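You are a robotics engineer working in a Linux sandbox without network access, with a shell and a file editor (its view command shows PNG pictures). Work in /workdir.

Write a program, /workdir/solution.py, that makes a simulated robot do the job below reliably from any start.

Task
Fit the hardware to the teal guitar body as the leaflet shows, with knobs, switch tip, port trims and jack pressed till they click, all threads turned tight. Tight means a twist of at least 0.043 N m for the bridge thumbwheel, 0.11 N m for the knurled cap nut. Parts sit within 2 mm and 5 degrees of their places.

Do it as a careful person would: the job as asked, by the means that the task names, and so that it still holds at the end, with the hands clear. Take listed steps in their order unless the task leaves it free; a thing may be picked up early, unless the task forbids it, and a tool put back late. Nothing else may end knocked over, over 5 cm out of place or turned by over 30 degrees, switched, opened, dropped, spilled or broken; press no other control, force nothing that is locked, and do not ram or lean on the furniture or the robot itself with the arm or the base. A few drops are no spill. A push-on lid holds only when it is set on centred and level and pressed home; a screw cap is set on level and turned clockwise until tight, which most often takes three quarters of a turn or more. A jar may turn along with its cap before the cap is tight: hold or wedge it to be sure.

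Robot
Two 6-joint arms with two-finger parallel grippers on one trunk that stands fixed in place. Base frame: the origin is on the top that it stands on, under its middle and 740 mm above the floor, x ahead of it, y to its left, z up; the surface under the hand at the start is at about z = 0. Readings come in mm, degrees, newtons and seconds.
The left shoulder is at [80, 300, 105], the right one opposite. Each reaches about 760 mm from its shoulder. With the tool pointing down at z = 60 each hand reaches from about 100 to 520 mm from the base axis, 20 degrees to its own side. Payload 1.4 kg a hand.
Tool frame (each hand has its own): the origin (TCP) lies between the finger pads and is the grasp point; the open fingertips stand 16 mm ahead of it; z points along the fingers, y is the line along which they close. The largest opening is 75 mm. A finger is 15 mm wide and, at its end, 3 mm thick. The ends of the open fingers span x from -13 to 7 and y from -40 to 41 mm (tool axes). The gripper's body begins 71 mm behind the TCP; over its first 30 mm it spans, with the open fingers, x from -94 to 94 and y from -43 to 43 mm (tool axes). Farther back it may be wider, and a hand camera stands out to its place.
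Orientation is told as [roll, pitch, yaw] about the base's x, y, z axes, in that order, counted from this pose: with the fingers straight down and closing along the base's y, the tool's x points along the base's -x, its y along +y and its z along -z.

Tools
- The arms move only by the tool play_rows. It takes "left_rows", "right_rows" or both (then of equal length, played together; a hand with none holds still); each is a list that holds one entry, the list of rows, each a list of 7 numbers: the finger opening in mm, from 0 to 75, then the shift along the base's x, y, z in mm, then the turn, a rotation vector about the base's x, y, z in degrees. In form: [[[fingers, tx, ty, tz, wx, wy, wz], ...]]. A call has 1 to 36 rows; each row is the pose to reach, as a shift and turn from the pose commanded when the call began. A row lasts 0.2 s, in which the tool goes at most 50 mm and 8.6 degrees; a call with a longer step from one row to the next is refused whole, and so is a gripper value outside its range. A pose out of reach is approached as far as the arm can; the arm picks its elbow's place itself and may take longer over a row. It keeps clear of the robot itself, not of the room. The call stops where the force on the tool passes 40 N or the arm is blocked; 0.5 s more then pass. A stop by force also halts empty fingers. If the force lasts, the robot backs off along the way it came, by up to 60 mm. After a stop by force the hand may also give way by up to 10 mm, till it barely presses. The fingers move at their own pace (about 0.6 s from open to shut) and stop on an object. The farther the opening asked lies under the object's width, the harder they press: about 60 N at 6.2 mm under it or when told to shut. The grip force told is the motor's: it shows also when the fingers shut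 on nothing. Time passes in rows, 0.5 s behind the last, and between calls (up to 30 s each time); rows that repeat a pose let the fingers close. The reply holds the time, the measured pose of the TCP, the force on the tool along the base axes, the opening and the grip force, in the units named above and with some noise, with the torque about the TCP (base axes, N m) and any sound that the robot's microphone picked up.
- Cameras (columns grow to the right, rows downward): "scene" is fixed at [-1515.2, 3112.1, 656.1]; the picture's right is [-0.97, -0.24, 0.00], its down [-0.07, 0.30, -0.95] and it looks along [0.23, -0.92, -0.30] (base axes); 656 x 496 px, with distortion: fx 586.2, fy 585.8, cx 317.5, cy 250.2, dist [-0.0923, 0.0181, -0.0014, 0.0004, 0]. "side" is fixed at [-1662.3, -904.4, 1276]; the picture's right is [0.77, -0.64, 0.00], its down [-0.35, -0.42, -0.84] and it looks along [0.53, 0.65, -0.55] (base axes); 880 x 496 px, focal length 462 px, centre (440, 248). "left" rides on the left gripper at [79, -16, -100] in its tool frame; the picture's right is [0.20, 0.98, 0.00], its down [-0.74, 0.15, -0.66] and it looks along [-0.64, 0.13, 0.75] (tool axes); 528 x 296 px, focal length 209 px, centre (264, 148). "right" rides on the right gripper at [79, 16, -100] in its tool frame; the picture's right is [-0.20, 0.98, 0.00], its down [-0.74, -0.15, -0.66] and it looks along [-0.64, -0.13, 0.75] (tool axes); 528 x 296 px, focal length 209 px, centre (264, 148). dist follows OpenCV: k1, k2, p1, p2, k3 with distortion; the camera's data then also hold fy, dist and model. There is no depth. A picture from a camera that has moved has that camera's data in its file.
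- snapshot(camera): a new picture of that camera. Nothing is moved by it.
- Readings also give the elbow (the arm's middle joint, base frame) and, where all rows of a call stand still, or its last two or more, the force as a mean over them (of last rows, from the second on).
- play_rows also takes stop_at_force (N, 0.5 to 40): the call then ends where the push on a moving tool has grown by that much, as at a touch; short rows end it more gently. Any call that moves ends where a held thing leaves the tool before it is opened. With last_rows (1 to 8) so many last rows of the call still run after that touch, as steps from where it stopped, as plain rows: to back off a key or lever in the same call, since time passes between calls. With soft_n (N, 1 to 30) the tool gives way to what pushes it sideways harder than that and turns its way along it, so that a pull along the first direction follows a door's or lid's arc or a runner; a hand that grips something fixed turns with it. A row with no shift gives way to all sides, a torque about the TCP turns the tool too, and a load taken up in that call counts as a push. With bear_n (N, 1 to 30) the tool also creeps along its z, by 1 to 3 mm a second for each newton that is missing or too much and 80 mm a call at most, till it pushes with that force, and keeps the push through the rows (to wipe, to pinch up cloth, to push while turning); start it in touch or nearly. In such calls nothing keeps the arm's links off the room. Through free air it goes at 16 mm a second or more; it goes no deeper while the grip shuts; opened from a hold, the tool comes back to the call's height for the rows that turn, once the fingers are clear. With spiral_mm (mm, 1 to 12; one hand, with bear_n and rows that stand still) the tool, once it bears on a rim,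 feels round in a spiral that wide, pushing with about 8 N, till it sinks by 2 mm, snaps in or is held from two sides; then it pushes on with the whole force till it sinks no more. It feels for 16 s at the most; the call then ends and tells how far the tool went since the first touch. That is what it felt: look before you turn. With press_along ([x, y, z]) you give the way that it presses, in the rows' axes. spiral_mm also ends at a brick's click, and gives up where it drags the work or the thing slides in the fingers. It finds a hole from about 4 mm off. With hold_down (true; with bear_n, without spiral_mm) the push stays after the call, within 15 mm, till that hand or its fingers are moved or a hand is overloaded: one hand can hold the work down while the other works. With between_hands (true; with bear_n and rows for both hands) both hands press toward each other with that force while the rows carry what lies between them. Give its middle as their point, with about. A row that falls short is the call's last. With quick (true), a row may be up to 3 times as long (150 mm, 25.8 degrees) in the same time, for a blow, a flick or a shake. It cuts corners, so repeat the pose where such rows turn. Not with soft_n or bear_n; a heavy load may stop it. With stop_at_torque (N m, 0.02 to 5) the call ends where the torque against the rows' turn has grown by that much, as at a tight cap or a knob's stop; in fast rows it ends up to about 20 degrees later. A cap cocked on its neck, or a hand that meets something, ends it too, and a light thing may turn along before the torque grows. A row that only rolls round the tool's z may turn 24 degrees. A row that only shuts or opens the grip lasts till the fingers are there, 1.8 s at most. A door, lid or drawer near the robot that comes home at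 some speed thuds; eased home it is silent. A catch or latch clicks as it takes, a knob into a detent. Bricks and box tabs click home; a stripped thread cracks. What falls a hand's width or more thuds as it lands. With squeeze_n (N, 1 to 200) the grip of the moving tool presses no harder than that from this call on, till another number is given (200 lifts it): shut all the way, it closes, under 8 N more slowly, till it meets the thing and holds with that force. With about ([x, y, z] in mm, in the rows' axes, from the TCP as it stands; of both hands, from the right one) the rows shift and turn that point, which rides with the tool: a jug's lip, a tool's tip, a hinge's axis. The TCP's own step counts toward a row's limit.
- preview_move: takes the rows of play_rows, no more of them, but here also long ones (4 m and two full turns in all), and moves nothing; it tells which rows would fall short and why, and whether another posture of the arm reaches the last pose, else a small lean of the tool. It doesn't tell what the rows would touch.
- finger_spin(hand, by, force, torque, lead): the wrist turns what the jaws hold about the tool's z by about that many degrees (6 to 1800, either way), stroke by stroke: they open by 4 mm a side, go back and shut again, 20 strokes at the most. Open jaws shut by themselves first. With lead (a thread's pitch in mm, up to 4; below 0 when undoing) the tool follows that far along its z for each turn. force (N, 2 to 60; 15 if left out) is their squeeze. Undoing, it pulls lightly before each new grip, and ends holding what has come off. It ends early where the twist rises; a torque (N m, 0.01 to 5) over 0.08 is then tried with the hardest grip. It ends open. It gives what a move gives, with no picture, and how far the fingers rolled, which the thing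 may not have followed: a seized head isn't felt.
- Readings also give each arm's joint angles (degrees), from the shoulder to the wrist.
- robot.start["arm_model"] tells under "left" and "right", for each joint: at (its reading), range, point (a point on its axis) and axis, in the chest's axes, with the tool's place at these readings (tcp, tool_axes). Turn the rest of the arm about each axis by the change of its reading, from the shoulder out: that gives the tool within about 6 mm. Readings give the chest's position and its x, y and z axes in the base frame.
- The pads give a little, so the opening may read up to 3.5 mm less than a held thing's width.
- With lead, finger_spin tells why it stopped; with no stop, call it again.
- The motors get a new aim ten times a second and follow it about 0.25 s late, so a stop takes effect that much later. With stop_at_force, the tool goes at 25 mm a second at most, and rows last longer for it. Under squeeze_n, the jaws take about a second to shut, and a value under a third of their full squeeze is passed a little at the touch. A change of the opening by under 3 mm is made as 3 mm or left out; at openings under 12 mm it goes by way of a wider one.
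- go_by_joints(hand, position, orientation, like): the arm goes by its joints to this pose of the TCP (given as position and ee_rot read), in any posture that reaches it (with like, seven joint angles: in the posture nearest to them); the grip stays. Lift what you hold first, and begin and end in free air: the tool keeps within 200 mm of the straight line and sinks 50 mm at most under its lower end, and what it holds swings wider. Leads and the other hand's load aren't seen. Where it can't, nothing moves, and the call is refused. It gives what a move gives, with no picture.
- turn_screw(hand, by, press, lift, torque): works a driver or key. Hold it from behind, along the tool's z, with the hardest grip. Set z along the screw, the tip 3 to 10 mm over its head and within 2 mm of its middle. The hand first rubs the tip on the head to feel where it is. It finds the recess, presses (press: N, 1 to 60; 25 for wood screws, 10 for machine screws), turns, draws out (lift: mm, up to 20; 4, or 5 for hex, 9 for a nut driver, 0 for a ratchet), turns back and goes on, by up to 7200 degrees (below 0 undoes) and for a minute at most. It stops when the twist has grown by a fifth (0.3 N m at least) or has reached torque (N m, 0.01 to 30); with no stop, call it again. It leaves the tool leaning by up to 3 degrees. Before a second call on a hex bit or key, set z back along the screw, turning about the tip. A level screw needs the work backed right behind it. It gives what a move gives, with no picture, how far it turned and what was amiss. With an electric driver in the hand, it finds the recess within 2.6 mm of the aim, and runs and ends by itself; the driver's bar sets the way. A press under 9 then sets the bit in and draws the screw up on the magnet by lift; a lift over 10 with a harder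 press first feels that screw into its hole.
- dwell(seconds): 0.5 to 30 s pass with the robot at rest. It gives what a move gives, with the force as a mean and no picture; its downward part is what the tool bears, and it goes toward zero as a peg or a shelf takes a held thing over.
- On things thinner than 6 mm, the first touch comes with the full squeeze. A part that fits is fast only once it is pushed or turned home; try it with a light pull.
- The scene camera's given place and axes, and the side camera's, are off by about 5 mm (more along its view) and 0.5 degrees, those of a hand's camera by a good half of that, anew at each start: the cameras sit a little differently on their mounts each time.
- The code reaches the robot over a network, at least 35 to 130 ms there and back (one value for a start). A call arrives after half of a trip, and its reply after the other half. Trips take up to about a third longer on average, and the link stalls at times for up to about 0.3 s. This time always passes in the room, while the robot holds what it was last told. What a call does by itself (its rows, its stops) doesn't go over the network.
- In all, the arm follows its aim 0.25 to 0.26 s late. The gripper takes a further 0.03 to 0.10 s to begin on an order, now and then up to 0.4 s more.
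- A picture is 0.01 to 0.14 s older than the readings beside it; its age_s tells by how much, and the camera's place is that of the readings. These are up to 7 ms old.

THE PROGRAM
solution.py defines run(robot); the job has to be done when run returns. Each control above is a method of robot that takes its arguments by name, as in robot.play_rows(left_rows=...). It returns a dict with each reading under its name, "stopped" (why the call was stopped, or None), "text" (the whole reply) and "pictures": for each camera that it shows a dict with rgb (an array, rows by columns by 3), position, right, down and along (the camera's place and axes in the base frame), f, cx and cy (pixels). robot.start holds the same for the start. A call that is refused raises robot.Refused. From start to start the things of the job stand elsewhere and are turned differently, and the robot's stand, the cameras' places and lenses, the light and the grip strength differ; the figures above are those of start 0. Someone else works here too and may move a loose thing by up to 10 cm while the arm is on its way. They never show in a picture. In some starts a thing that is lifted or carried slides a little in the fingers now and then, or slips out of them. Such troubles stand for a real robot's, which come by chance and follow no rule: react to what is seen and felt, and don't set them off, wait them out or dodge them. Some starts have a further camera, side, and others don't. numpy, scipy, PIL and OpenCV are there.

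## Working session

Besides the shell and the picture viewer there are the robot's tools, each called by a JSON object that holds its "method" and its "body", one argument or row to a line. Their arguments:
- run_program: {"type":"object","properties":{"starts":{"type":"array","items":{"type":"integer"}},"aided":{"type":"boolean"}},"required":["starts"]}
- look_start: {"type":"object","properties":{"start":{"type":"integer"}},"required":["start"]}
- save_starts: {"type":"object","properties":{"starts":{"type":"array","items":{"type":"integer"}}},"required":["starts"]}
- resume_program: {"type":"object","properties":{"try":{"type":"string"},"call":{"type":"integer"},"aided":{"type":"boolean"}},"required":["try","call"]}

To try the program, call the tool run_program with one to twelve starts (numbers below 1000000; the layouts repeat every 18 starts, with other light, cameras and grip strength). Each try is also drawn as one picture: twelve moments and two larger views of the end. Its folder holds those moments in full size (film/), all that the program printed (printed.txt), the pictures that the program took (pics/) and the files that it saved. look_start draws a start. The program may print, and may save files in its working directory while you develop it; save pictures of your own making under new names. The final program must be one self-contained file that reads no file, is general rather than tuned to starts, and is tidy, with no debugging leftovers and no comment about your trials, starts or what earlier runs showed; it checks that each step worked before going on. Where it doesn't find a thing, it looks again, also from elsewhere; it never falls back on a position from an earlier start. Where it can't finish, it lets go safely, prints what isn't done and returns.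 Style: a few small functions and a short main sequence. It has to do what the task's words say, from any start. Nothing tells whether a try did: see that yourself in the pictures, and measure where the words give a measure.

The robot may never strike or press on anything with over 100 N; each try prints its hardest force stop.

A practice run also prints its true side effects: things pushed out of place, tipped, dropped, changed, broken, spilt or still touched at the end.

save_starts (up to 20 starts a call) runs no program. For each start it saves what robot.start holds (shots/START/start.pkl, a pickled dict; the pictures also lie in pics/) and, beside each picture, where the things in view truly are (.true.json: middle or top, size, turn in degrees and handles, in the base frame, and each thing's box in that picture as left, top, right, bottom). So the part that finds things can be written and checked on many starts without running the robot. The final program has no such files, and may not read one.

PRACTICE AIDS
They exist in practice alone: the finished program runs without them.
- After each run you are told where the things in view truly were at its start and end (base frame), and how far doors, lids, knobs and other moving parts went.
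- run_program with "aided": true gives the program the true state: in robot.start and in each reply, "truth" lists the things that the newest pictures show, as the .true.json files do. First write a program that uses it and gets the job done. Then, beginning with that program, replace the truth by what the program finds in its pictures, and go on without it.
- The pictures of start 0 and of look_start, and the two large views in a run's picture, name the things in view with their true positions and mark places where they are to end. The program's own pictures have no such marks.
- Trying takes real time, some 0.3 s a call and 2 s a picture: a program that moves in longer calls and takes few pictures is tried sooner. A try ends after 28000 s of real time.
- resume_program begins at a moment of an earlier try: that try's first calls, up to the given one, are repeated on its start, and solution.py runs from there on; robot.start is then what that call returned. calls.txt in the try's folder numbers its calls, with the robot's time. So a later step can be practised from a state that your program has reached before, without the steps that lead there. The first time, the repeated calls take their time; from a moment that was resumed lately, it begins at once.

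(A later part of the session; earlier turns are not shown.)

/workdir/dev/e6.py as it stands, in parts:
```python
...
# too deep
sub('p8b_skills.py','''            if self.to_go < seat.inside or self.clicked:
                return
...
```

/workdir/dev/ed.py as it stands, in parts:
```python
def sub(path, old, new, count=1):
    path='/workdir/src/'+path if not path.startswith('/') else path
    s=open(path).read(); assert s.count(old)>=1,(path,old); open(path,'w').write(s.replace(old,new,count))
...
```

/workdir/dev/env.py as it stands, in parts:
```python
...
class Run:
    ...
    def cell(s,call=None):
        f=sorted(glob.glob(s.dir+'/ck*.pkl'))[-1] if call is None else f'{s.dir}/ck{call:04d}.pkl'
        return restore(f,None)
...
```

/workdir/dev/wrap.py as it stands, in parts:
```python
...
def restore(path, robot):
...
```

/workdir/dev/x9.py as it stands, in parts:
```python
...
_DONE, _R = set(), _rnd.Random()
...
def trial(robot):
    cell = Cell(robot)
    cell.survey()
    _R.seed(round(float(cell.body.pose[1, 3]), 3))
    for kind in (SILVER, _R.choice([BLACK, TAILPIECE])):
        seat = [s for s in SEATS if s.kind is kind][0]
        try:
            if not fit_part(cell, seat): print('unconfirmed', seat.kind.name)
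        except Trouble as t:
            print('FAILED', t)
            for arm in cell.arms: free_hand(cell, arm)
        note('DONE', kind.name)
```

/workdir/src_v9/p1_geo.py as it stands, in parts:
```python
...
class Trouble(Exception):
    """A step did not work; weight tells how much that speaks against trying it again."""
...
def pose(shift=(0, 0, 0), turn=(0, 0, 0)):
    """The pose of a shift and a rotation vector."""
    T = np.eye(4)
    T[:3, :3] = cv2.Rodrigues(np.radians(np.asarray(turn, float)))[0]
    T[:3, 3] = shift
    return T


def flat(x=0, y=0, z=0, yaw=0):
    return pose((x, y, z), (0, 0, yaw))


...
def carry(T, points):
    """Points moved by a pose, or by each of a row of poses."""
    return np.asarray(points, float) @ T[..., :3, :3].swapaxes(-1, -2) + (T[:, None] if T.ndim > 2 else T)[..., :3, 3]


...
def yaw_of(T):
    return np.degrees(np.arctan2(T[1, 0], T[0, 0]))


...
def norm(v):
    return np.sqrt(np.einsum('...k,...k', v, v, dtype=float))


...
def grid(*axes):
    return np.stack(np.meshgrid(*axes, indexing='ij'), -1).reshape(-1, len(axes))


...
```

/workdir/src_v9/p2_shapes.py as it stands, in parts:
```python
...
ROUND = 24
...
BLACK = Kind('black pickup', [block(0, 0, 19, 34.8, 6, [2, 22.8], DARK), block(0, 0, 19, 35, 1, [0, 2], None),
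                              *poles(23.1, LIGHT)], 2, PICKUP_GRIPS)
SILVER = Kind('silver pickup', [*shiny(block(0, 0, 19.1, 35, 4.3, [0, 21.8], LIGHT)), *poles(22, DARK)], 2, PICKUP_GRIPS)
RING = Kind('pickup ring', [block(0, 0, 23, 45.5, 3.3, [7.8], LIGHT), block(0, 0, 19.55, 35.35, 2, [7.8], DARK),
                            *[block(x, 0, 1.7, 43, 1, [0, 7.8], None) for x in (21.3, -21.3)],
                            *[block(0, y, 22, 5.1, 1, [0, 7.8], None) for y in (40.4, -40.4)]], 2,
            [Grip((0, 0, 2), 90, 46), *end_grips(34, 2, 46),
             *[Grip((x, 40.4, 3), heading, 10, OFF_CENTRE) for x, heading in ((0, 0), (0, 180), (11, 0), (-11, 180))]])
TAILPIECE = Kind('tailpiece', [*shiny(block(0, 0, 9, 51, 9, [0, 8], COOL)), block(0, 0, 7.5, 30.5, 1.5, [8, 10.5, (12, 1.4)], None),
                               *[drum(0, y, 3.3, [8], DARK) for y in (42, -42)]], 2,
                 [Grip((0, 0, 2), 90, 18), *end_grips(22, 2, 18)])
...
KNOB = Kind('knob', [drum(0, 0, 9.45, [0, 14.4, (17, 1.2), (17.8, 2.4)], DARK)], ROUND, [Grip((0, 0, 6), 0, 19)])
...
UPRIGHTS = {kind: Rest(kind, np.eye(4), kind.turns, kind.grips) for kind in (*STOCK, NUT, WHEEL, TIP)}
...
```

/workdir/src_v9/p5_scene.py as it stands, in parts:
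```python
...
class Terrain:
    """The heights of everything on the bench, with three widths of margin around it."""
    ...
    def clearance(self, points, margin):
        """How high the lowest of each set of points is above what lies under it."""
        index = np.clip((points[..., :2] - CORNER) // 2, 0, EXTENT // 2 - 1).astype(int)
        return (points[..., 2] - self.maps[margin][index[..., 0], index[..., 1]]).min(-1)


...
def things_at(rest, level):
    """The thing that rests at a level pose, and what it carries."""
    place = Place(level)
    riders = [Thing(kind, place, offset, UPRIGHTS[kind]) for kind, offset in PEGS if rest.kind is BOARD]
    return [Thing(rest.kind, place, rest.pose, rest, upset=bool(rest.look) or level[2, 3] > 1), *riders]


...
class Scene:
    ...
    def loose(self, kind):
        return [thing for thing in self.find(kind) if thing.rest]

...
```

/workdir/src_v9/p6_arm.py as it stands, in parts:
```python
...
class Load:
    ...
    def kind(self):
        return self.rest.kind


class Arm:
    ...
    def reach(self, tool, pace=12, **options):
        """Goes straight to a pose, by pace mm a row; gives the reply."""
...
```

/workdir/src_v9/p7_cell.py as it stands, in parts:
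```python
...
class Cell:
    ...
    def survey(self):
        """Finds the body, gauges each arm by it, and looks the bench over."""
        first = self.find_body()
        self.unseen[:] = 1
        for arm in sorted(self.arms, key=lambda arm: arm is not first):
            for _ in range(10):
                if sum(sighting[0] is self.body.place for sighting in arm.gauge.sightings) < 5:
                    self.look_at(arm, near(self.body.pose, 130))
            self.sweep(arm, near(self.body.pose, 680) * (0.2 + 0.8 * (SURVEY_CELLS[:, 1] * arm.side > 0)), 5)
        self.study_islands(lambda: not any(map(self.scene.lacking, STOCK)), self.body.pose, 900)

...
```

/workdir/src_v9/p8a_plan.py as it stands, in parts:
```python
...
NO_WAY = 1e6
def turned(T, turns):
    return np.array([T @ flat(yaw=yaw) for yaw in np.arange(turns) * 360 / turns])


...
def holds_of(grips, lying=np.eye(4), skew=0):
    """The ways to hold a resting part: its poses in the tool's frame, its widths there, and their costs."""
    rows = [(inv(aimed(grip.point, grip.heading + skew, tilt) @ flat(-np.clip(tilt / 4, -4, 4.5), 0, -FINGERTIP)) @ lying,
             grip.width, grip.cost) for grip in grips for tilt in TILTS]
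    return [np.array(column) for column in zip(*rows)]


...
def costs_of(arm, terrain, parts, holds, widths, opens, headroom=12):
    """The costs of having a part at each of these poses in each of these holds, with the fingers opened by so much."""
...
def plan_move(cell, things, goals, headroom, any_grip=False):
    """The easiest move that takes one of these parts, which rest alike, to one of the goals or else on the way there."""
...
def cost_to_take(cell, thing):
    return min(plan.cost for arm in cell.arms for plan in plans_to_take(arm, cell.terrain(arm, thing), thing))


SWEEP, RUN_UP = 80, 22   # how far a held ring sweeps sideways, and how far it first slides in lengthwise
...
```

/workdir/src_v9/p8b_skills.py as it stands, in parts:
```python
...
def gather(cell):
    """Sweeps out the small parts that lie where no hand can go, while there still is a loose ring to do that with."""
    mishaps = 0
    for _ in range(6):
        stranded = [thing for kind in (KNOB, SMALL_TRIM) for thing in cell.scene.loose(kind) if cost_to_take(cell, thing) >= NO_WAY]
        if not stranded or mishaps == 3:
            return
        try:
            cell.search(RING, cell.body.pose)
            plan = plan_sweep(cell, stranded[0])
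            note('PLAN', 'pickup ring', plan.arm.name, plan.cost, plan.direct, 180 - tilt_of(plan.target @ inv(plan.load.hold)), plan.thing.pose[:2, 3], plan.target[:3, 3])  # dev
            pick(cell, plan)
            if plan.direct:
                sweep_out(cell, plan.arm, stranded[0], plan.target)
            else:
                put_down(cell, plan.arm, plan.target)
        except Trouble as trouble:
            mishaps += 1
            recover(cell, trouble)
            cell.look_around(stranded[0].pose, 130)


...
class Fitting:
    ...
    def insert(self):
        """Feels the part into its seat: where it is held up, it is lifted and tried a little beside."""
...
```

```bash
cd /workdir; for s in 144 90 72 54; do echo == $s; grep -n "SWEEP\|Mishap\|PLAN\|CHECKPOINT\|put down\|gripped\|TEXT" runs/037_start$s/log.txt | cut -c1-200; done; cat src/p6_arm.py
```

```text
== 144
258:89 CHECKPOINT sweep real 116 cpu 22
259:89 PLAN pickup ring right 220.9 False 0.00 [279.5 -614.0] [132.0 72.0 0.00]
264:98 gripped 44.6 46 [0.40 1.00 -0.50]
277:108 put down [132.0 72.0 0.00] 0.00 [0.80 0.30 0.80]
278:109 CHECKPOINT sweep real 144 cpu 26
279:109 PRINT Mishap: a knob is out of reach.
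311:117 CHECKPOINT sweep real 154 cpu 29
312:117 PRINT Mishap: a knob is out of reach.
348:127 CHECKPOINT sweep real 169 cpu 33
349:127 PRINT Mishap: a knob is out of reach.
360:131 CHECKPOINT end real 175 cpu 35
== 90
238:87 CHECKPOINT sweep real 114 cpu 22
239:87 PLAN pickup ring right 223.1 False 0.00 [278.7 -614.4] [132.0 72.0 0.00]
244:95 gripped 44.9 46 [0.00 -0.40 0.40]
256:104 put down [132.0 72.0 0.00] 0.00 [0.60 -1.20 1.80]
257:105 CHECKPOINT sweep real 142 cpu 26
258:105 PRINT Mishap: a knob is out of reach.
295:113 CHECKPOINT sweep real 152 cpu 29
296:113 PRINT Mishap: a knob is out of reach.
331:121 CHECKPOINT sweep real 162 cpu 33
332:121 PRINT Mishap: a knob is out of reach.
366:133 CHECKPOINT end real 180 cpu 37
== 72
231:88 CHECKPOINT sweep real 117 cpu 22
232:88 PLAN pickup ring right 216.0 False 0.00 [279.3 -614.2] [132.0 -108.0 0.00]
240:95 PRINT Mishap: the pickup ring is not where it was.
270:105 CHECKPOINT sweep real 141 cpu 28
271:105 PLAN pickup ring right 238.0 False 10.0 [548.1 -403.1] [132.0 72.0 0.00]
278:113 gripped 44.9 46 [2.90 -1.60 4.00]
288:122 put down [132.0 72.0 0.00] 0.00 [0.00 -2.40 0.10]
289:123 CHECKPOINT sweep real 168 cpu 32
290:123 PRINT Mishap: a knob is out of reach.
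329:133 CHECKPOINT sweep real 184 cpu 36
330:133 PRINT Mishap: a knob is out of reach.
341:137 CHECKPOINT end real 189 cpu 38
== 54
230:85 CHECKPOINT sweep real 109 cpu 21
231:85 PLAN pickup ring right 254.4 False 0.00 [278.1 -616.3] [204.0 -288.0 0.00]
236:92 gripped 44.9 46 [0.50 0.10 0.10]
244:101 put down [204.0 -288.0 0.00] 0.00 [0.80 0.40 0.00]
245:102 CHECKPOINT sweep real 132 cpu 26
246:102 PLAN pickup ring right 228.1 True 20.0 [204.8 -288.1] [18.5 117.5 3.00]
259:108 gripped 9.00 10 [-0.70 -0.60 0.90]
267:116 SWEEP [-0.48 -0.53 -0.07 0.06 0.32 0.02] [80.0 0.88 -0.00]
276:128 put down [204.0 -288.0 0.00] 0.00 [-1.30 0.60 0.90]
277:129 CHECKPOINT end real 172 cpu 34


# ------------------------------------------------------------------------------------ the arms

SOFTNESS = np.array([0.13, 0.13, 0.13, 3.3, 3.3, 3.3])   # degrees that each joint yields to 1 N m
UNREAD_FLEX = 0.15                                       # mm that the tool seems to sink under 1 N
LIFTS = np.outer((0, 5, 10, 16, 24, 35, 50), (0, -1, 0, 0, 0, 0))
SWERVES = np.random.default_rng(0).normal((0, -20, 0, 0, 0, 0), (20, 20, 25, 25, 20, 30), (200, 6))
DETOURS = [*LIFTS, *sorted(SWERVES, key=norm)]           # how far the joints leave the straight way at its middle
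ALONG = np.linspace(0, 1, 80)
BENT = np.maximum(LOWEST, (-180, -180, 27, -180, -180, -180))   # the lower limits, with the elbow never straight


# The robot's left half, as its controller keeps off it: boxes with a round margin.
TRUNK = [((61, 208, 15), (61, 392, 15), 49), ((60, 300, 0), (60, 300, 129), 60),
         ((0, 0, 0), (0, 0, 900), 31), ((0, 0, 6), (0, 0, 6), 57)]


def off_trunk(points):
    """How far each set of points is from the robot's trunk."""
    points = np.where([0, 1, 0], abs(points), points)
    return np.min([norm(points - points.clip(least, most)).min(-1) - margin for least, most, margin in TRUNK], 0)


def read_pose(reply, name):
    T = flat(*reply[name + '_position'])
    T[:3, :3] = Rotation.from_euler('xyz', reply[name + '_ee_rot'], degrees=True).as_matrix()
    return T @ DOWN


def camera_pose(picture):
    T = flat(*picture['position'])
    T[:3, :3] = Rotation.from_matrix(np.array([picture[axis] for axis in ('right', 'down', 'along')]).T).as_matrix()
    return T


@dataclass
class Load:
    """A part taken up from a rest; hold is its pose in the tool's frame, felt tells if a touch has confirmed that."""
    rest: Rest
    hold: np.ndarray
    width: float
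    felt: bool = False

    @property
    def kind(self):
        return self.rest.kind


class Arm:
    """One arm. All poses that it takes and gives are true ones, as far as the gauge and the last look tell."""

    def __init__(self, robot, name):
        self.robot, self.name, self.side = robot, name, 1 if name == 'left' else -1
        mount = inv(read_pose(robot.start, name)) @ camera_pose(robot.start['pictures'][name])
        self.gauge = Gauge(SHOULDERS[name], mount)
        self.joints, self.ways, self.correction = np.zeros(6), np.zeros(6), np.eye(4)
        self.opening, self.load, self.clicks, self.cast = 75, None, 0, np.array([4.75, 0, 0])
        self.last_goal, self.shunned = np.zeros(6), []
        self.take(robot.start)

    def take(self, reply):
        self.reading, self.gap = read_pose(reply, self.name), reply[self.name + '_finger_gap']
        self.force, self.moment = np.array(reply[self.name + '_ft_force']), np.array(reply[self.name + '_moment'])
        self.clicks += any(sound in str(reply.get('heard')) for sound in ('snap', 'click'))
        self.went_by(solve_joints(inv(self.gauge.shoulder) @ self.reading))

    def went_by(self, joints):
        """Follows which side of its play each joint is on."""
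        self.ways, self.joints = np.clip(self.ways + (joints - self.joints) / 0.12, -1, 1), joints

    @property
    def tool(self):
        return self.correction @ self.gauge.frames(self.joints, self.ways)[-1, 0]

    @property
    def camera(self):
        return self.tool @ self.gauge.mount

    @property
    def part(self):
        return self.tool @ self.load.hold

    def view(self):
        """A new picture, with the hand itself left out."""
        view = View(self.robot.snapshot(camera=self.name)['pictures'][self.name], self.camera)
        if len(self.gauge.finger_sightings) < 8 and not self.load:
            self.see_fingers(view)
        view = view.behind([(hand_shape(self.gap), self.tool)], 2 if self.gauge.finger_sightings else 8)
        self.cast = view.balance(self.cast)
        return view

    def see_fingers(self, view):
        """Learns how the camera sits on the hand."""
        model = [(hand_shape(self.gap), self.tool)]
        match = fit(view, model, view.camera, (3, 3, 5, 0.3, 0.3, 0.3), (9, 6, 4, 3, 2, 1.5))
        note('fingers', match.support, match.count, twist(inv(view.camera) @ match.move @ view.camera))  # dev
        if match.support > 0.5:
            self.gauge.finger_sightings.append((inv(match.move @ self.tool) @ view.camera, self.gauge.weight(match)))
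            if not self.gauge.sightings:
                adjust([self.gauge], 3)
            view.camera = self.camera

    def play(self, steps, **options):
        """Plays shifts and turns from where the tool is; gives the reply."""
        rows = [[float(self.opening), *map(float, step)] for step in steps]
        try:
            reply = self.robot.play_rows(**{self.name + '_rows': [rows]}, **options)
        except self.robot.Refused as refusal:
            raise Trouble(f'a move was refused: {refusal}') from refusal
        self.take(reply)
        return reply

    def steps_by(self, path):
        return [step_to(self.reading, T) for T in self.gauge.shoulder @ chain(path)[-1]]

    def joints_for(self, tools):
        """The readings at which the tool will have these poses when it comes straight from here."""
        tools = inv(self.correction) @ tools
        ways = np.clip(self.ways + (self.gauge.joints_for(tools, self.ways) - self.joints) / 0.12, -1, 1)
        return self.gauge.joints_for(tools, ways)

    def reach(self, tool, pace=12, **options):
        """Goes straight to a pose, by pace mm a row; gives the reply."""
        joints = self.joints_for(tool)
        if self.gauge.room(joints)[0] < 0:
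            raise Trouble('a pose is out of reach')
        step = self.steps_by(joints)[0]
        count = int(min(max(norm(step[:3]) / pace, norm(step[3:]) / 5), 34)) + 1
        return self.play([step * min(k / count, 1) for k in range(1, count + 2)], **options)

    def rise(self, height):
        """Moves the command straight up or down, also while the tool presses on something."""
        self.check(self.reach(flat(z=height) @ self.tool, 6))

    def push(self, distance, lag=0, give=3.3):
        """Lowers the tool by distance, or until its lag behind the command has grown to give; gives the lag.

        With hardly any force a lag may be the joints' friction alone, so it has to grow farther then.
        """
        end = self.tool[2, 3] - distance
        while (left := self.tool[2, 3] - end) > 0.5 and lag < give + (0.4 if self.force[2] < 3 else -0.7):
            step = max(min(left + 0.4, give - lag), 1.5)
            lag += step - self.tool[2, 3]
            self.rise(-step)
            lag = max(lag + self.tool[2, 3], -1)
            note('push', step, 'left', self.tool[2, 3] - end, 'lag', lag, self.force)  # dev
        return lag

    def strained(self, tool, point, force):
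        """The command under which the tool, held up in a pose, presses straight down at a point with a force."""
        joints = self.gauge.joints_for(inv(self.correction) @ tool, self.ways)[0]
        frames = self.gauge.frames(joints)[:6, 0]
        axes = np.einsum('jab,jb->ja', frames[:, :3, :3], AXES)
        joints = joints + SOFTNESS * (np.cross(point - frames[:, :3, 3], (0, 0, -force / 1000)) * axes).sum(1)
        return self.gauge.shoulder @ chain(joints)[-1][0]

    def press(self, point, most):
        """Presses down at a point, harder where nothing gives, up to a force or a click; then eases off."""
        start, clicks, force, command = self.tool, self.clicks, 7, self.reading

        def aim(height, push):
            target = self.strained(flat(z=self.tool[2, 3] - start[2, 3] + height) @ start, point, push)
            self.check(self.play([step_to(command, target) * share for share in (0.3, 0.6, 0.9, 1, 1)]))
            return target

        for _ in range(14):
            height = self.tool[2, 3]
            command = aim(-0.7, force)
            stalled = height - self.tool[2, 3] < 1.4
            note('press', force, self.tool[2, 3] - start[2, 3], step_to(start, self.tool)[:2], self.force, self.clicks - clicks)  # dev
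            if self.clicks > clicks or self.force[2] > 33 or stalled and force >= most:
                break
            force += 5 * stalled
        aim(1 + UNREAD_FLEX * force, 0)

    def settle(self, tool, tolerance=0.5, tries=5):
        """Goes to a pose and corrects till it is there."""
        size = np.inf
        for _ in range(tries):
            miss = step_to(self.tool, tool)
            before, size = size, norm(miss * (1, 1, 0.6, 0.8, 0.8, 0.8))
            if size < tolerance:
                break
            if size > max(4, 0.75 * before):
                raise Trouble(f'the {self.name} hand is held up')
            self.check(self.reach(stepped(self.tool, miss * (1 if size > 2 else 0.7))))

    def grip(self, opening, **options):
        self.opening = opening
        return self.play([np.zeros(6)], **options)

    def check(self, reply):
        if 'out of reach' in reply['text']:
            self.shunned.append(self.last_goal)
            raise Trouble(f'the {self.name} arm fell short')
        if reply['stopped']:
            raise Trouble(f"the {self.name} arm was stopped: {reply['stopped']}")
        if self.load and self.gap < self.load.width - 4:
            raise Trouble(f'the {self.load.kind.name} slipped out')

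    def above(self, joints, height):
        """The posture higher up: straight up where the arm can, else by its shoulder."""
        joints = np.ravel(joints)
        tool = self.gauge.frames(joints)[-1, 0]
        straight = self.gauge.joints_for(flat(z=height) @ tool)[0]
        lift = np.degrees(height / norm(tool[:2, 3] - self.gauge.shoulder[:2, 3]))
        return straight if self.gauge.room(straight) > 2 else joints - (0, lift, 0, 0, 0, 0)

    def clearances(self, terrain, joints, gaps, margin=Terrain.NARROW, loaded=True):
        """For each posture: how high the fingers with their load, and the rest of the arm, are above the terrain,
        and how far the hand is from the trunk."""
        frames, read = self.gauge.frames(joints), self.gauge.shoulder @ chain(joints)[-1]
        fingers, palm = finger_points(*np.ravel(gaps)), palm_points(-16 * self.side)
        aloof = off_trunk(read[:, None, :3, 3]) - 100
        close = read[aloof < 130]
        aloof[aloof < 130] = np.minimum(off_trunk(carry(close, fingers[::7])), off_trunk(carry(close, palm)) + 3)
        if self.load and loaded:
            fingers = np.vstack([fingers, carry(self.load.hold, self.load.kind.points[::3])])
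        links = np.concatenate([carry(frames[2], np.linspace(0, (245, 0, 60), 7)), carry(frames[4], [(0, 0, 0)])], 1)
        return (terrain.clearance(carry(frames[-1], fingers), margin),
                np.minimum(terrain.clearance(carry(frames[-1], palm), Terrain.WIDE),
                           terrain.clearance(links, Terrain.VERY_WIDE) - 40), aloof)

    def ways_to(self, goal):
        """Rows of joint angles that lead to a goal, each with the size of its detour; the straighter ones first."""
        ends, offsets = np.array([self.joints, goal]), self.gauge.state[0]
        least = np.minimum(np.maximum(BENT, LOWEST - offsets) + 3, ends.min(0))
        most = np.maximum(np.minimum(HIGHEST, HIGHEST - offsets) - 3, ends.max(0))
        for detour in DETOURS:
            share = ALONG ** 2 * (3 - 2 * ALONG) if detour.any() else ALONG
            arch = np.minimum(1.2 * np.sin(np.pi * ALONG), 1)
            path = np.clip(self.joints + np.outer(share, goal - self.joints) + np.outer(arch, detour), least, most)
            if chain(path * (0, 1, 1, 1, 1, 1))[4][8:-8, 0, 3].min() > 40:
                yield path, norm(detour)

    def path_to(self, terrain, goal, margin=25):
        """A way by the joints that keeps clear of everything, with no more of a detour than it needs."""
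        best, lowest = None, np.inf
        for path, detour in self.ways_to(goal):
            clear = np.array(self.clearances(terrain, path, max(self.gap, self.opening), Terrain.WIDE))
            first, last = clear[:, :1] - 4, clear[:, -1:] - 4
            needed = np.minimum(margin, np.minimum(first.clip(-4) + 150 * ALONG, last.clip(-4) + 150 * (1 - ALONG)))
            lack = (needed - clear).clip(0, 60).sum()
            if (clear > np.minimum(first, last).clip(None, 8)).all() and lack + 0.3 * detour < lowest:
                best, lowest = path, lack + 0.3 * detour
            if lack == 0:
                break
        if best is None:
            self.shunned.append(goal)
            raise Trouble('no free way was found')
        return best

    def follow(self, path, **options):
        """Moves along rows of joint angles, or till it is stopped; gives the last reply."""
        tools = chain(path)[-1]
        steps = twist(inv(tools[:-1]) @ tools[1:])
        rows = np.r_[0, np.cumsum(np.maximum(norm(steps[:, :3]) / 36, norm(steps[:, 3:]) / 6.8) + 1e-6)]
        count = int(rows[-1]) + 3
        at = np.interp(np.arange(1, count + 1), [0, 2, count - 2, count], [0, 1, rows[-1] - 1, rows[-1]]
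                       if count > 4 else np.array([0, 2, count - 2, count]) * rows[-1] / count)
        path = np.array([np.interp(at, rows, column) for column in path.T]).T
        for part in np.array_split(path, count // 23 + 1):
            steps = self.steps_by(part)
            for joints in part[:-1]:
                self.went_by(joints)
            reply = self.play([steps[0] / 2, *steps, steps[-1]], **options)
            if reply['stopped'] or 'out of reach' in reply['text']:
                break
        return reply

    def travel(self, terrain, goal):
        self.correction, self.last_goal = np.eye(4), goal
        self.check(self.follow(self.path_to(terrain, goal)))

    def pass_through(self, tools, **options):
        """Moves through a row of poses near the place last looked at; gives the last reply."""
        return self.follow(np.array([self.joints, *self.gauge.joints_for(inv(self.correction) @ tools, self.ways)]), **options)

    def lift(self, height):
        self.check(self.reach(self.correction @ self.gauge.frames(self.above(self.joints, height))[-1, 0]))

    def outlines(self):
        """The arm as solids that the other one has to keep off."""
        frames = self.gauge.frames(self.joints)[:, 0]
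        box = grid(*[(-45, 45)] * 3)
        return [carry(frames[-1], np.vstack([palm_points(0), finger_points(75)])),
                *[np.vstack([a[:3, 3] + box, b[:3, 3] + box]) for a, b in zip(frames[1:4], frames[2:5])]]
```

```bash
cd /workdir && cat > dev/t91.py <<'E'
import sys; sys.path.insert(0,'/workdir/dev')
from env import *
for r,ck in (('037_start144',89),('037_start144',109),('037_start90',105)):
    R=Run(r); cell=R.cell(ck)
    for a in cell.arms: a.robot=None
    thing=[t for t in cell.scene.loose(KNOB) if t.pose[0,3]<80][0]
    print(r,ck,thing.pose[:2,3],[(t.pose[:2,3],yaw_of(t.pose)) for t in cell.scene.loose(RING)],cell.parked and [a.name for a in cell.parked])
    terrain, radius = cell.scene.terrain(), thing.kind.radius
    for side in (1,-1):
        lane = grid(np.arange(-50 - radius, SWEEP + radius, 5), side * np.arange(12, -80 - RUN_UP, -5), [0])
        for way in turned(thing.pose, ROUND):
            if carry(way,(SWEEP,0,0))[0]>60:
                c=terrain.clearance(carry(way, lane[norm(lane) > radius + 6]), Terrain.NARROW)
                k=cost_to_take(cell, *things_at(thing.rest, way @ flat(SWEEP - 4)))
                g=turned(way @ flat(-27 - radius, (-33 - RUN_UP) * side, 3), 2)
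                holds,widths,extras=holds_of(UPRIGHTS[RING].grips)
                puts=[costs_of(arm,cell.terrain(arm),g,holds,widths,(4,9),25).min() for arm in cell.arms]
                if c>-20: print(side,'yaw %.0f'%yaw_of(way),'clear %.1f'%c,'take %.0f'%k,'puts',np.round(puts))
E
python3 dev/t91.py; grep -n "ROUND =\|OFF_CENTRE\|^RING\|RING =" -A1 src/p2_shapes.py | head -40; sed -n '/^def plan_sweep/,/^def plan_shove/p' src/p8a_plan.py >/dev/null
```

```text
037_start144 89 [ 53.43 174.78] [(array([ 279.45, -613.97]), np.float64(173.4643730269466)), (array([ 549.12, -403.42]), np.float64(141.78228875201003))] ['right']
1 yaw -5 clear 0.0 take 20 puts [21. 51.]
037_start144 109 [ 53.08 174.95] [(array([ 549.2 , -403.21]), np.float64(141.81936637503526)), (array([131.88,  70.65]), np.float64(30.148051387546367))] ['left']
1 yaw -7 clear -7.8 take 17 puts [13. 61.]
037_start90 105 [ 53.78 174.32] [(array([ 548.55, -403.93]), np.float64(141.78915885438337)), (array([132.41,  72.59]), np.float64(30.005736731948836))] ['left']
1 yaw -2 clear -7.8 take 26 puts [16. 48.]
82:    return [Grip((0, end, z), 90, width, OFF_CENTRE) for end in (y, -y)]
83-
--
85:ROUND = 24
86:OFF_CENTRE = 120   # the cost of a grip that only serves to bring a part nearer
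87-BODY_TOP = 38
--
111:RING = Kind('pickup ring', [block(0, 0, 23, 45.5, 3.3, [7.8], LIGHT), block(0, 0, 19.55, 35.35, 2, [7.8], DARK),
112-                            *[block(x, 0, 1.7, 43, 1, [0, 7.8], None) for x in (21.3, -21.3)],
--
115:             *[Grip((x, 40.4, 3), heading, 10, OFF_CENTRE) for x, heading in ((0, 0), (0, 180), (11, 0), (-11, 180))]])
116-TAILPIECE = Kind('tailpiece', [*shiny(block(0, 0, 9, 51, 9, [0, 8], COOL)), block(0, 0, 7.5, 30.5, 1.5, [8, 10.5, (12, 1.4)], None),
--
127:    [Grip((*at, 24), heading, 6, OFF_CENTRE * (at != SHAFTS[2])) for at in SHAFTS[1:] for heading in range(0, 360, 30)])
128-KNOB = Kind('knob', [drum(0, 0, 9.45, [0, 14.4, (17, 1.2), (17.8, 2.4)], DARK)], ROUND, [Grip((0, 0, 6), 0, 19)])
--
171:                   *[Grip((0, 0, 3), heading, 31, OFF_CENTRE) for heading in (90, 270)]])
172-LYING_TIP = replace(overturned(TIP, 90, 1, ((-2, 0, 10), 0, 10)), look=None)
```

```bash
cd /workdir && python3 - <<'E'
import sys; sys.path.insert(0,'dev')
from ed import *
old=open('src/p8a_plan.py').read()
a=old.index('def plan_sweep'); b=old.index('def plan_shove')
new='''def sweep_starts(cell, thing, ring):
    """The poses beside a small part from which the long side of a held ring can sweep that within reach."""
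    terrain, radius = cell.scene.terrain(but=ring), thing.kind.radius
    for side in (1, -1):
        lane = grid(np.arange(-50 - radius, SWEEP + radius, 5), side * np.arange(12, -80 - RUN_UP, -5), [0])
        for way in turned(thing.pose, 72):
            if (carry(way, (SWEEP, 0, 0))[0] > 60
                    and terrain.clearance(carry(way, lane[norm(lane) > radius + 6]), Terrain.NARROW) > -1
                    and cost_to_take(cell, *things_at(thing.rest, way @ flat(SWEEP - 4))) < 150):
                yield from turned(way @ flat(-27 - radius, (-33 - RUN_UP) * side, 3), 2)


def plan_sweep(cell, thing):
    """The easiest move of a pickup ring to where it can sweep a part out, or else on the way there."""
    plans = [plan_move(cell, [ring], np.array(goals), 25, any_grip=True)
             for ring in cell.scene.loose(RING) if (goals := list(sweep_starts(cell, thing, ring)))]
    if all(plan.cost >= NO_WAY for plan in plans):
        raise Trouble(f'a {thing.kind.name} is out of reach')
    return min(plans, key=lambda plan: plan.cost)


'''
open('src/p8a_plan.py','w').write(old[:a]+new+old[b:])
sub('p8b_skills.py','''    for _ in range(6):
        stranded''','''    for _ in range(10):
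        stranded''')
sub('p8b_skills.py','mishaps == 3','mishaps == 5')
E
cat > dev/t92.py <<'E'
import sys; sys.path.insert(0,'/workdir/dev')
from env import *
for f in sorted(glob.glob('/workdir/runs/037*/ck*.pkl'))[int(sys.argv[1])::2]:
    R=Run(f.split('/')[-2]); cell=restore(f,None)
    th=[t for t in cell.scene.loose(KNOB) if t.pose[0,3]<80]
    if not th: continue
    t0=time.time()
    g=[np.round([yaw_of(x) for x in list(sweep_starts(cell,th[0],r))[::2]]) for r in cell.scene.loose(RING)]
    t0=time.time()
    try: p=plan_sweep(cell,th[0]); print(f[-22:],g,p.arm.name,'%.0f'%p.cost,p.direct,p.thing.pose[:2,3],p.target[:2,3],'%.0f'%yaw_of(p.target),'%.1fs'%(time.time()-t0),flush=True)
    except Trouble as t: print(f[-22:],g,t)
E
(python3 dev/t92.py 0 & python3 dev/t92.py 1; wait)
```

```text
37_start144/ck0109.pkl [array([], dtype=float64), array([-7., -2.,  3.])] left 162 True [131.88  70.65] [ 10.03 124.95] 173 3.5s
37_start144/ck0089.pkl [array([ -5.,   0.,   5., -10.]), array([ -5.,   0.,   5., -10.])] right 199 False [ 279.45 -613.97] [132.  72.] 0 4.6s
37_start144/ck0127.pkl [array([], dtype=float64), array([-9., -4.,  1.,  6.])] left 136 True [129.51  69.17] [  9.35 126.13] 171 3.3s
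37_start144/ck0117.pkl [array([], dtype=float64), array([-9., -4.,  1.])] left 136 True [129.24  69.01] [  9.35 126.31] 171 3.5s
37_start144/ck0131.pkl [array([], dtype=float64), array([-9., -4.,  1.,  6.])] left 154 True [129.53  69.31] [  9.7  125.87] 171 3.3s
037_start54/ck0085.pkl [array([ 1.,  6., -9., -4.]), array([ 1.,  6., -9., -4.])] right 203 False [ 278.14 -616.26] [132.  72.] 0 5.6s
037_start72/ck0105.pkl [array([-3.,  2.,  7., -8.])] right 233 False [ 548.1  -403.11] [132.  72.] -105 2.9s
037_start54/ck0102.pkl [array([ 1.,  6., -9., -4.]), array([ 1.,  6., -9., -4.])] right 199 True [ 204.79 -288.09] [ 23.43 114.59] -174 6.3s
037_start72/ck0133.pkl [array([-4.,  1.,  6., -9.])] left 143 True [131.18  72.35] [ 14.65 121.56] 176 3.1s
037_start72/ck0088.pkl [array([-2.,  3., -7.]), array([-2.,  3., -7.])] right 216 False [ 279.34 -614.16] [ 132. -108.] 30 4.3s
037_start90/ck0087.pkl [array([ -0.,   5., -10.,  -5.]), array([ -0.,   5., -10.,  -5.])] right 197 False [ 278.74 -614.41] [132.  72.] 0 4.5s
037_start72/ck0123.pkl [array([-3.,  2.,  7., -8.])] left 161 True [132.35  72.2 ] [ 10.96 124.84] 172 3.5s
037_start90/ck0113.pkl [array([], dtype=float64), array([-1.,  4., -6.])] left 198 True [132.81  72.01] [ 12.42 123.41] 174 3.5s
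037_start72/ck0137.pkl [array([-4.,  1.,  6., -9.])] left 144 True [131.18  72.33] [ 14.54 121.53] 176 3.1s
037_start90/ck0133.pkl [array([], dtype=float64), array([-3.,  2.,  7., -8.])] left 142 True [132.96  72.07] [ 10.43 124.8 ] 172 3.2s
037_start90/ck0105.pkl [array([], dtype=float64), array([-2.,  3., -7.])] left 172 True [132.41  72.59] [ 11.26 123.86] 173 3.3s
037_start90/ck0121.pkl [array([], dtype=float64), array([-2.,  3., -7.])] left 196 True [132.98  72.02] [ 11.53 124.  ] 173 3.5s
```

```bash
cd /workdir && python3 - <<'E'
import sys; sys.path.insert(0,'dev')
from ed import *
sub('p8a_plan.py','side * np.arange(12, -80 - RUN_UP, -5)','side * np.arange(14, -80 - RUN_UP, -5)')
s=open('dev/x9.py').read()
s=s.replace('> 470','> 275').replace("for kind in (SILVER, _R.choice([BLACK, TAILPIECE])):","""if any(cost_to_take(cell, t) >= NO_WAY for t in cell.scene.loose(KNOB)):
        gather(cell)
        return print([(t.pose[:2, 3].round(), round(cost_to_take(cell, t))) for t in cell.scene.loose(KNOB)])
    for kind in (_R.choice([SILVER, SILVER, BLACK]),):""")
open('dev/x11.py','w').write(s)
E
(python3 dev/t92.py 0 | cut -c1-150 & python3 dev/t92.py 1| cut -c1-150; wait); python3 build.py dev dev/x11.py
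```

```text
37_start144/ck0109.pkl [array([], dtype=float64), array([-2.,  3.])] left 206 False [131.88  70.65] [204. 504.] 0 3.4s
37_start144/ck0127.pkl [array([], dtype=float64), array([-4.,  1.])] left 187 True [129.51  69.17] [ 13.75 122.43] 176 3.0s
037_start54/ck0085.pkl [array([ 1.,  6., -4.]), array([ 1.,  6., -4.])] right 245 True [ 278.14 -616.26] [ 23.39 114.53] -174 5.2s
037_start72/ck0105.pkl [array([-3.,  2.])] right 238 False [ 548.1  -403.11] [132.  72.] 45 3.0s
037_start72/ck0133.pkl [array([-4.,  1.])] left 143 True [131.18  72.35] [ 14.65 121.56] 176 3.1s
037_start90/ck0087.pkl [array([-0.,  5., -5.]), array([-0.,  5., -5.])] right 223 False [ 278.74 -614.41] [132.  72.] 30 4.6s
037_start90/ck0113.pkl [array([], dtype=float64), array([-1.,  4., -6.])] left 198 True [132.81  72.01] [ 12.42 123.41] 174 4.0s
037_start90/ck0133.pkl [array([], dtype=float64), array([-3.,  2.])] left 202 True [132.96  72.07] [ 14.92 121.19] 177 3.0s
37_start144/ck0089.pkl [array([-5.,  0.]), array([-5.,  0.])] right 221 False [ 279.45 -613.97] [132.  72.] 30 3.9s
37_start144/ck0117.pkl [array([], dtype=float64), array([-4.,  1.])] left 202 True [129.24  69.01] [ 13.78 122.63] 176 3.4s
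37_start144/ck0131.pkl [array([], dtype=float64), array([-4.,  1.])] left 203 True [129.53  69.31] [ 14.12 122.18] 176 3.3s
037_start54/ck0102.pkl [array([ 1.,  6., -4.]), array([ 1.,  6., -4.])] right 199 True [ 204.79 -288.09] [ 23.43 114.59] -174 6.4s
037_start72/ck0088.pkl [array([-2.,  3., -7.]), array([-2.,  3., -7.])] right 216 False [ 279.34 -614.16] [ 132. -108.] 30 4.6s
037_start72/ck0123.pkl [array([-3.,  2.])] left 184 True [132.35  72.2 ] [ 15.45 121.23] 177 3.6s
037_start72/ck0137.pkl [array([-4.,  1.])] left 144 True [131.18  72.33] [ 14.54 121.53] 176 3.2s
037_start90/ck0105.pkl [array([], dtype=float64), array([-2.,  3., -7.])] left 172 True [132.41  72.59] [ 11.26 123.86] 173 3.8s
037_start90/ck0121.pkl [array([], dtype=float64), array([-2.,  3., -7.])] left 196 True [132.98  72.02] [ 11.53 124.  ] 173 3.8s
2708 lines 134527 bytes
```

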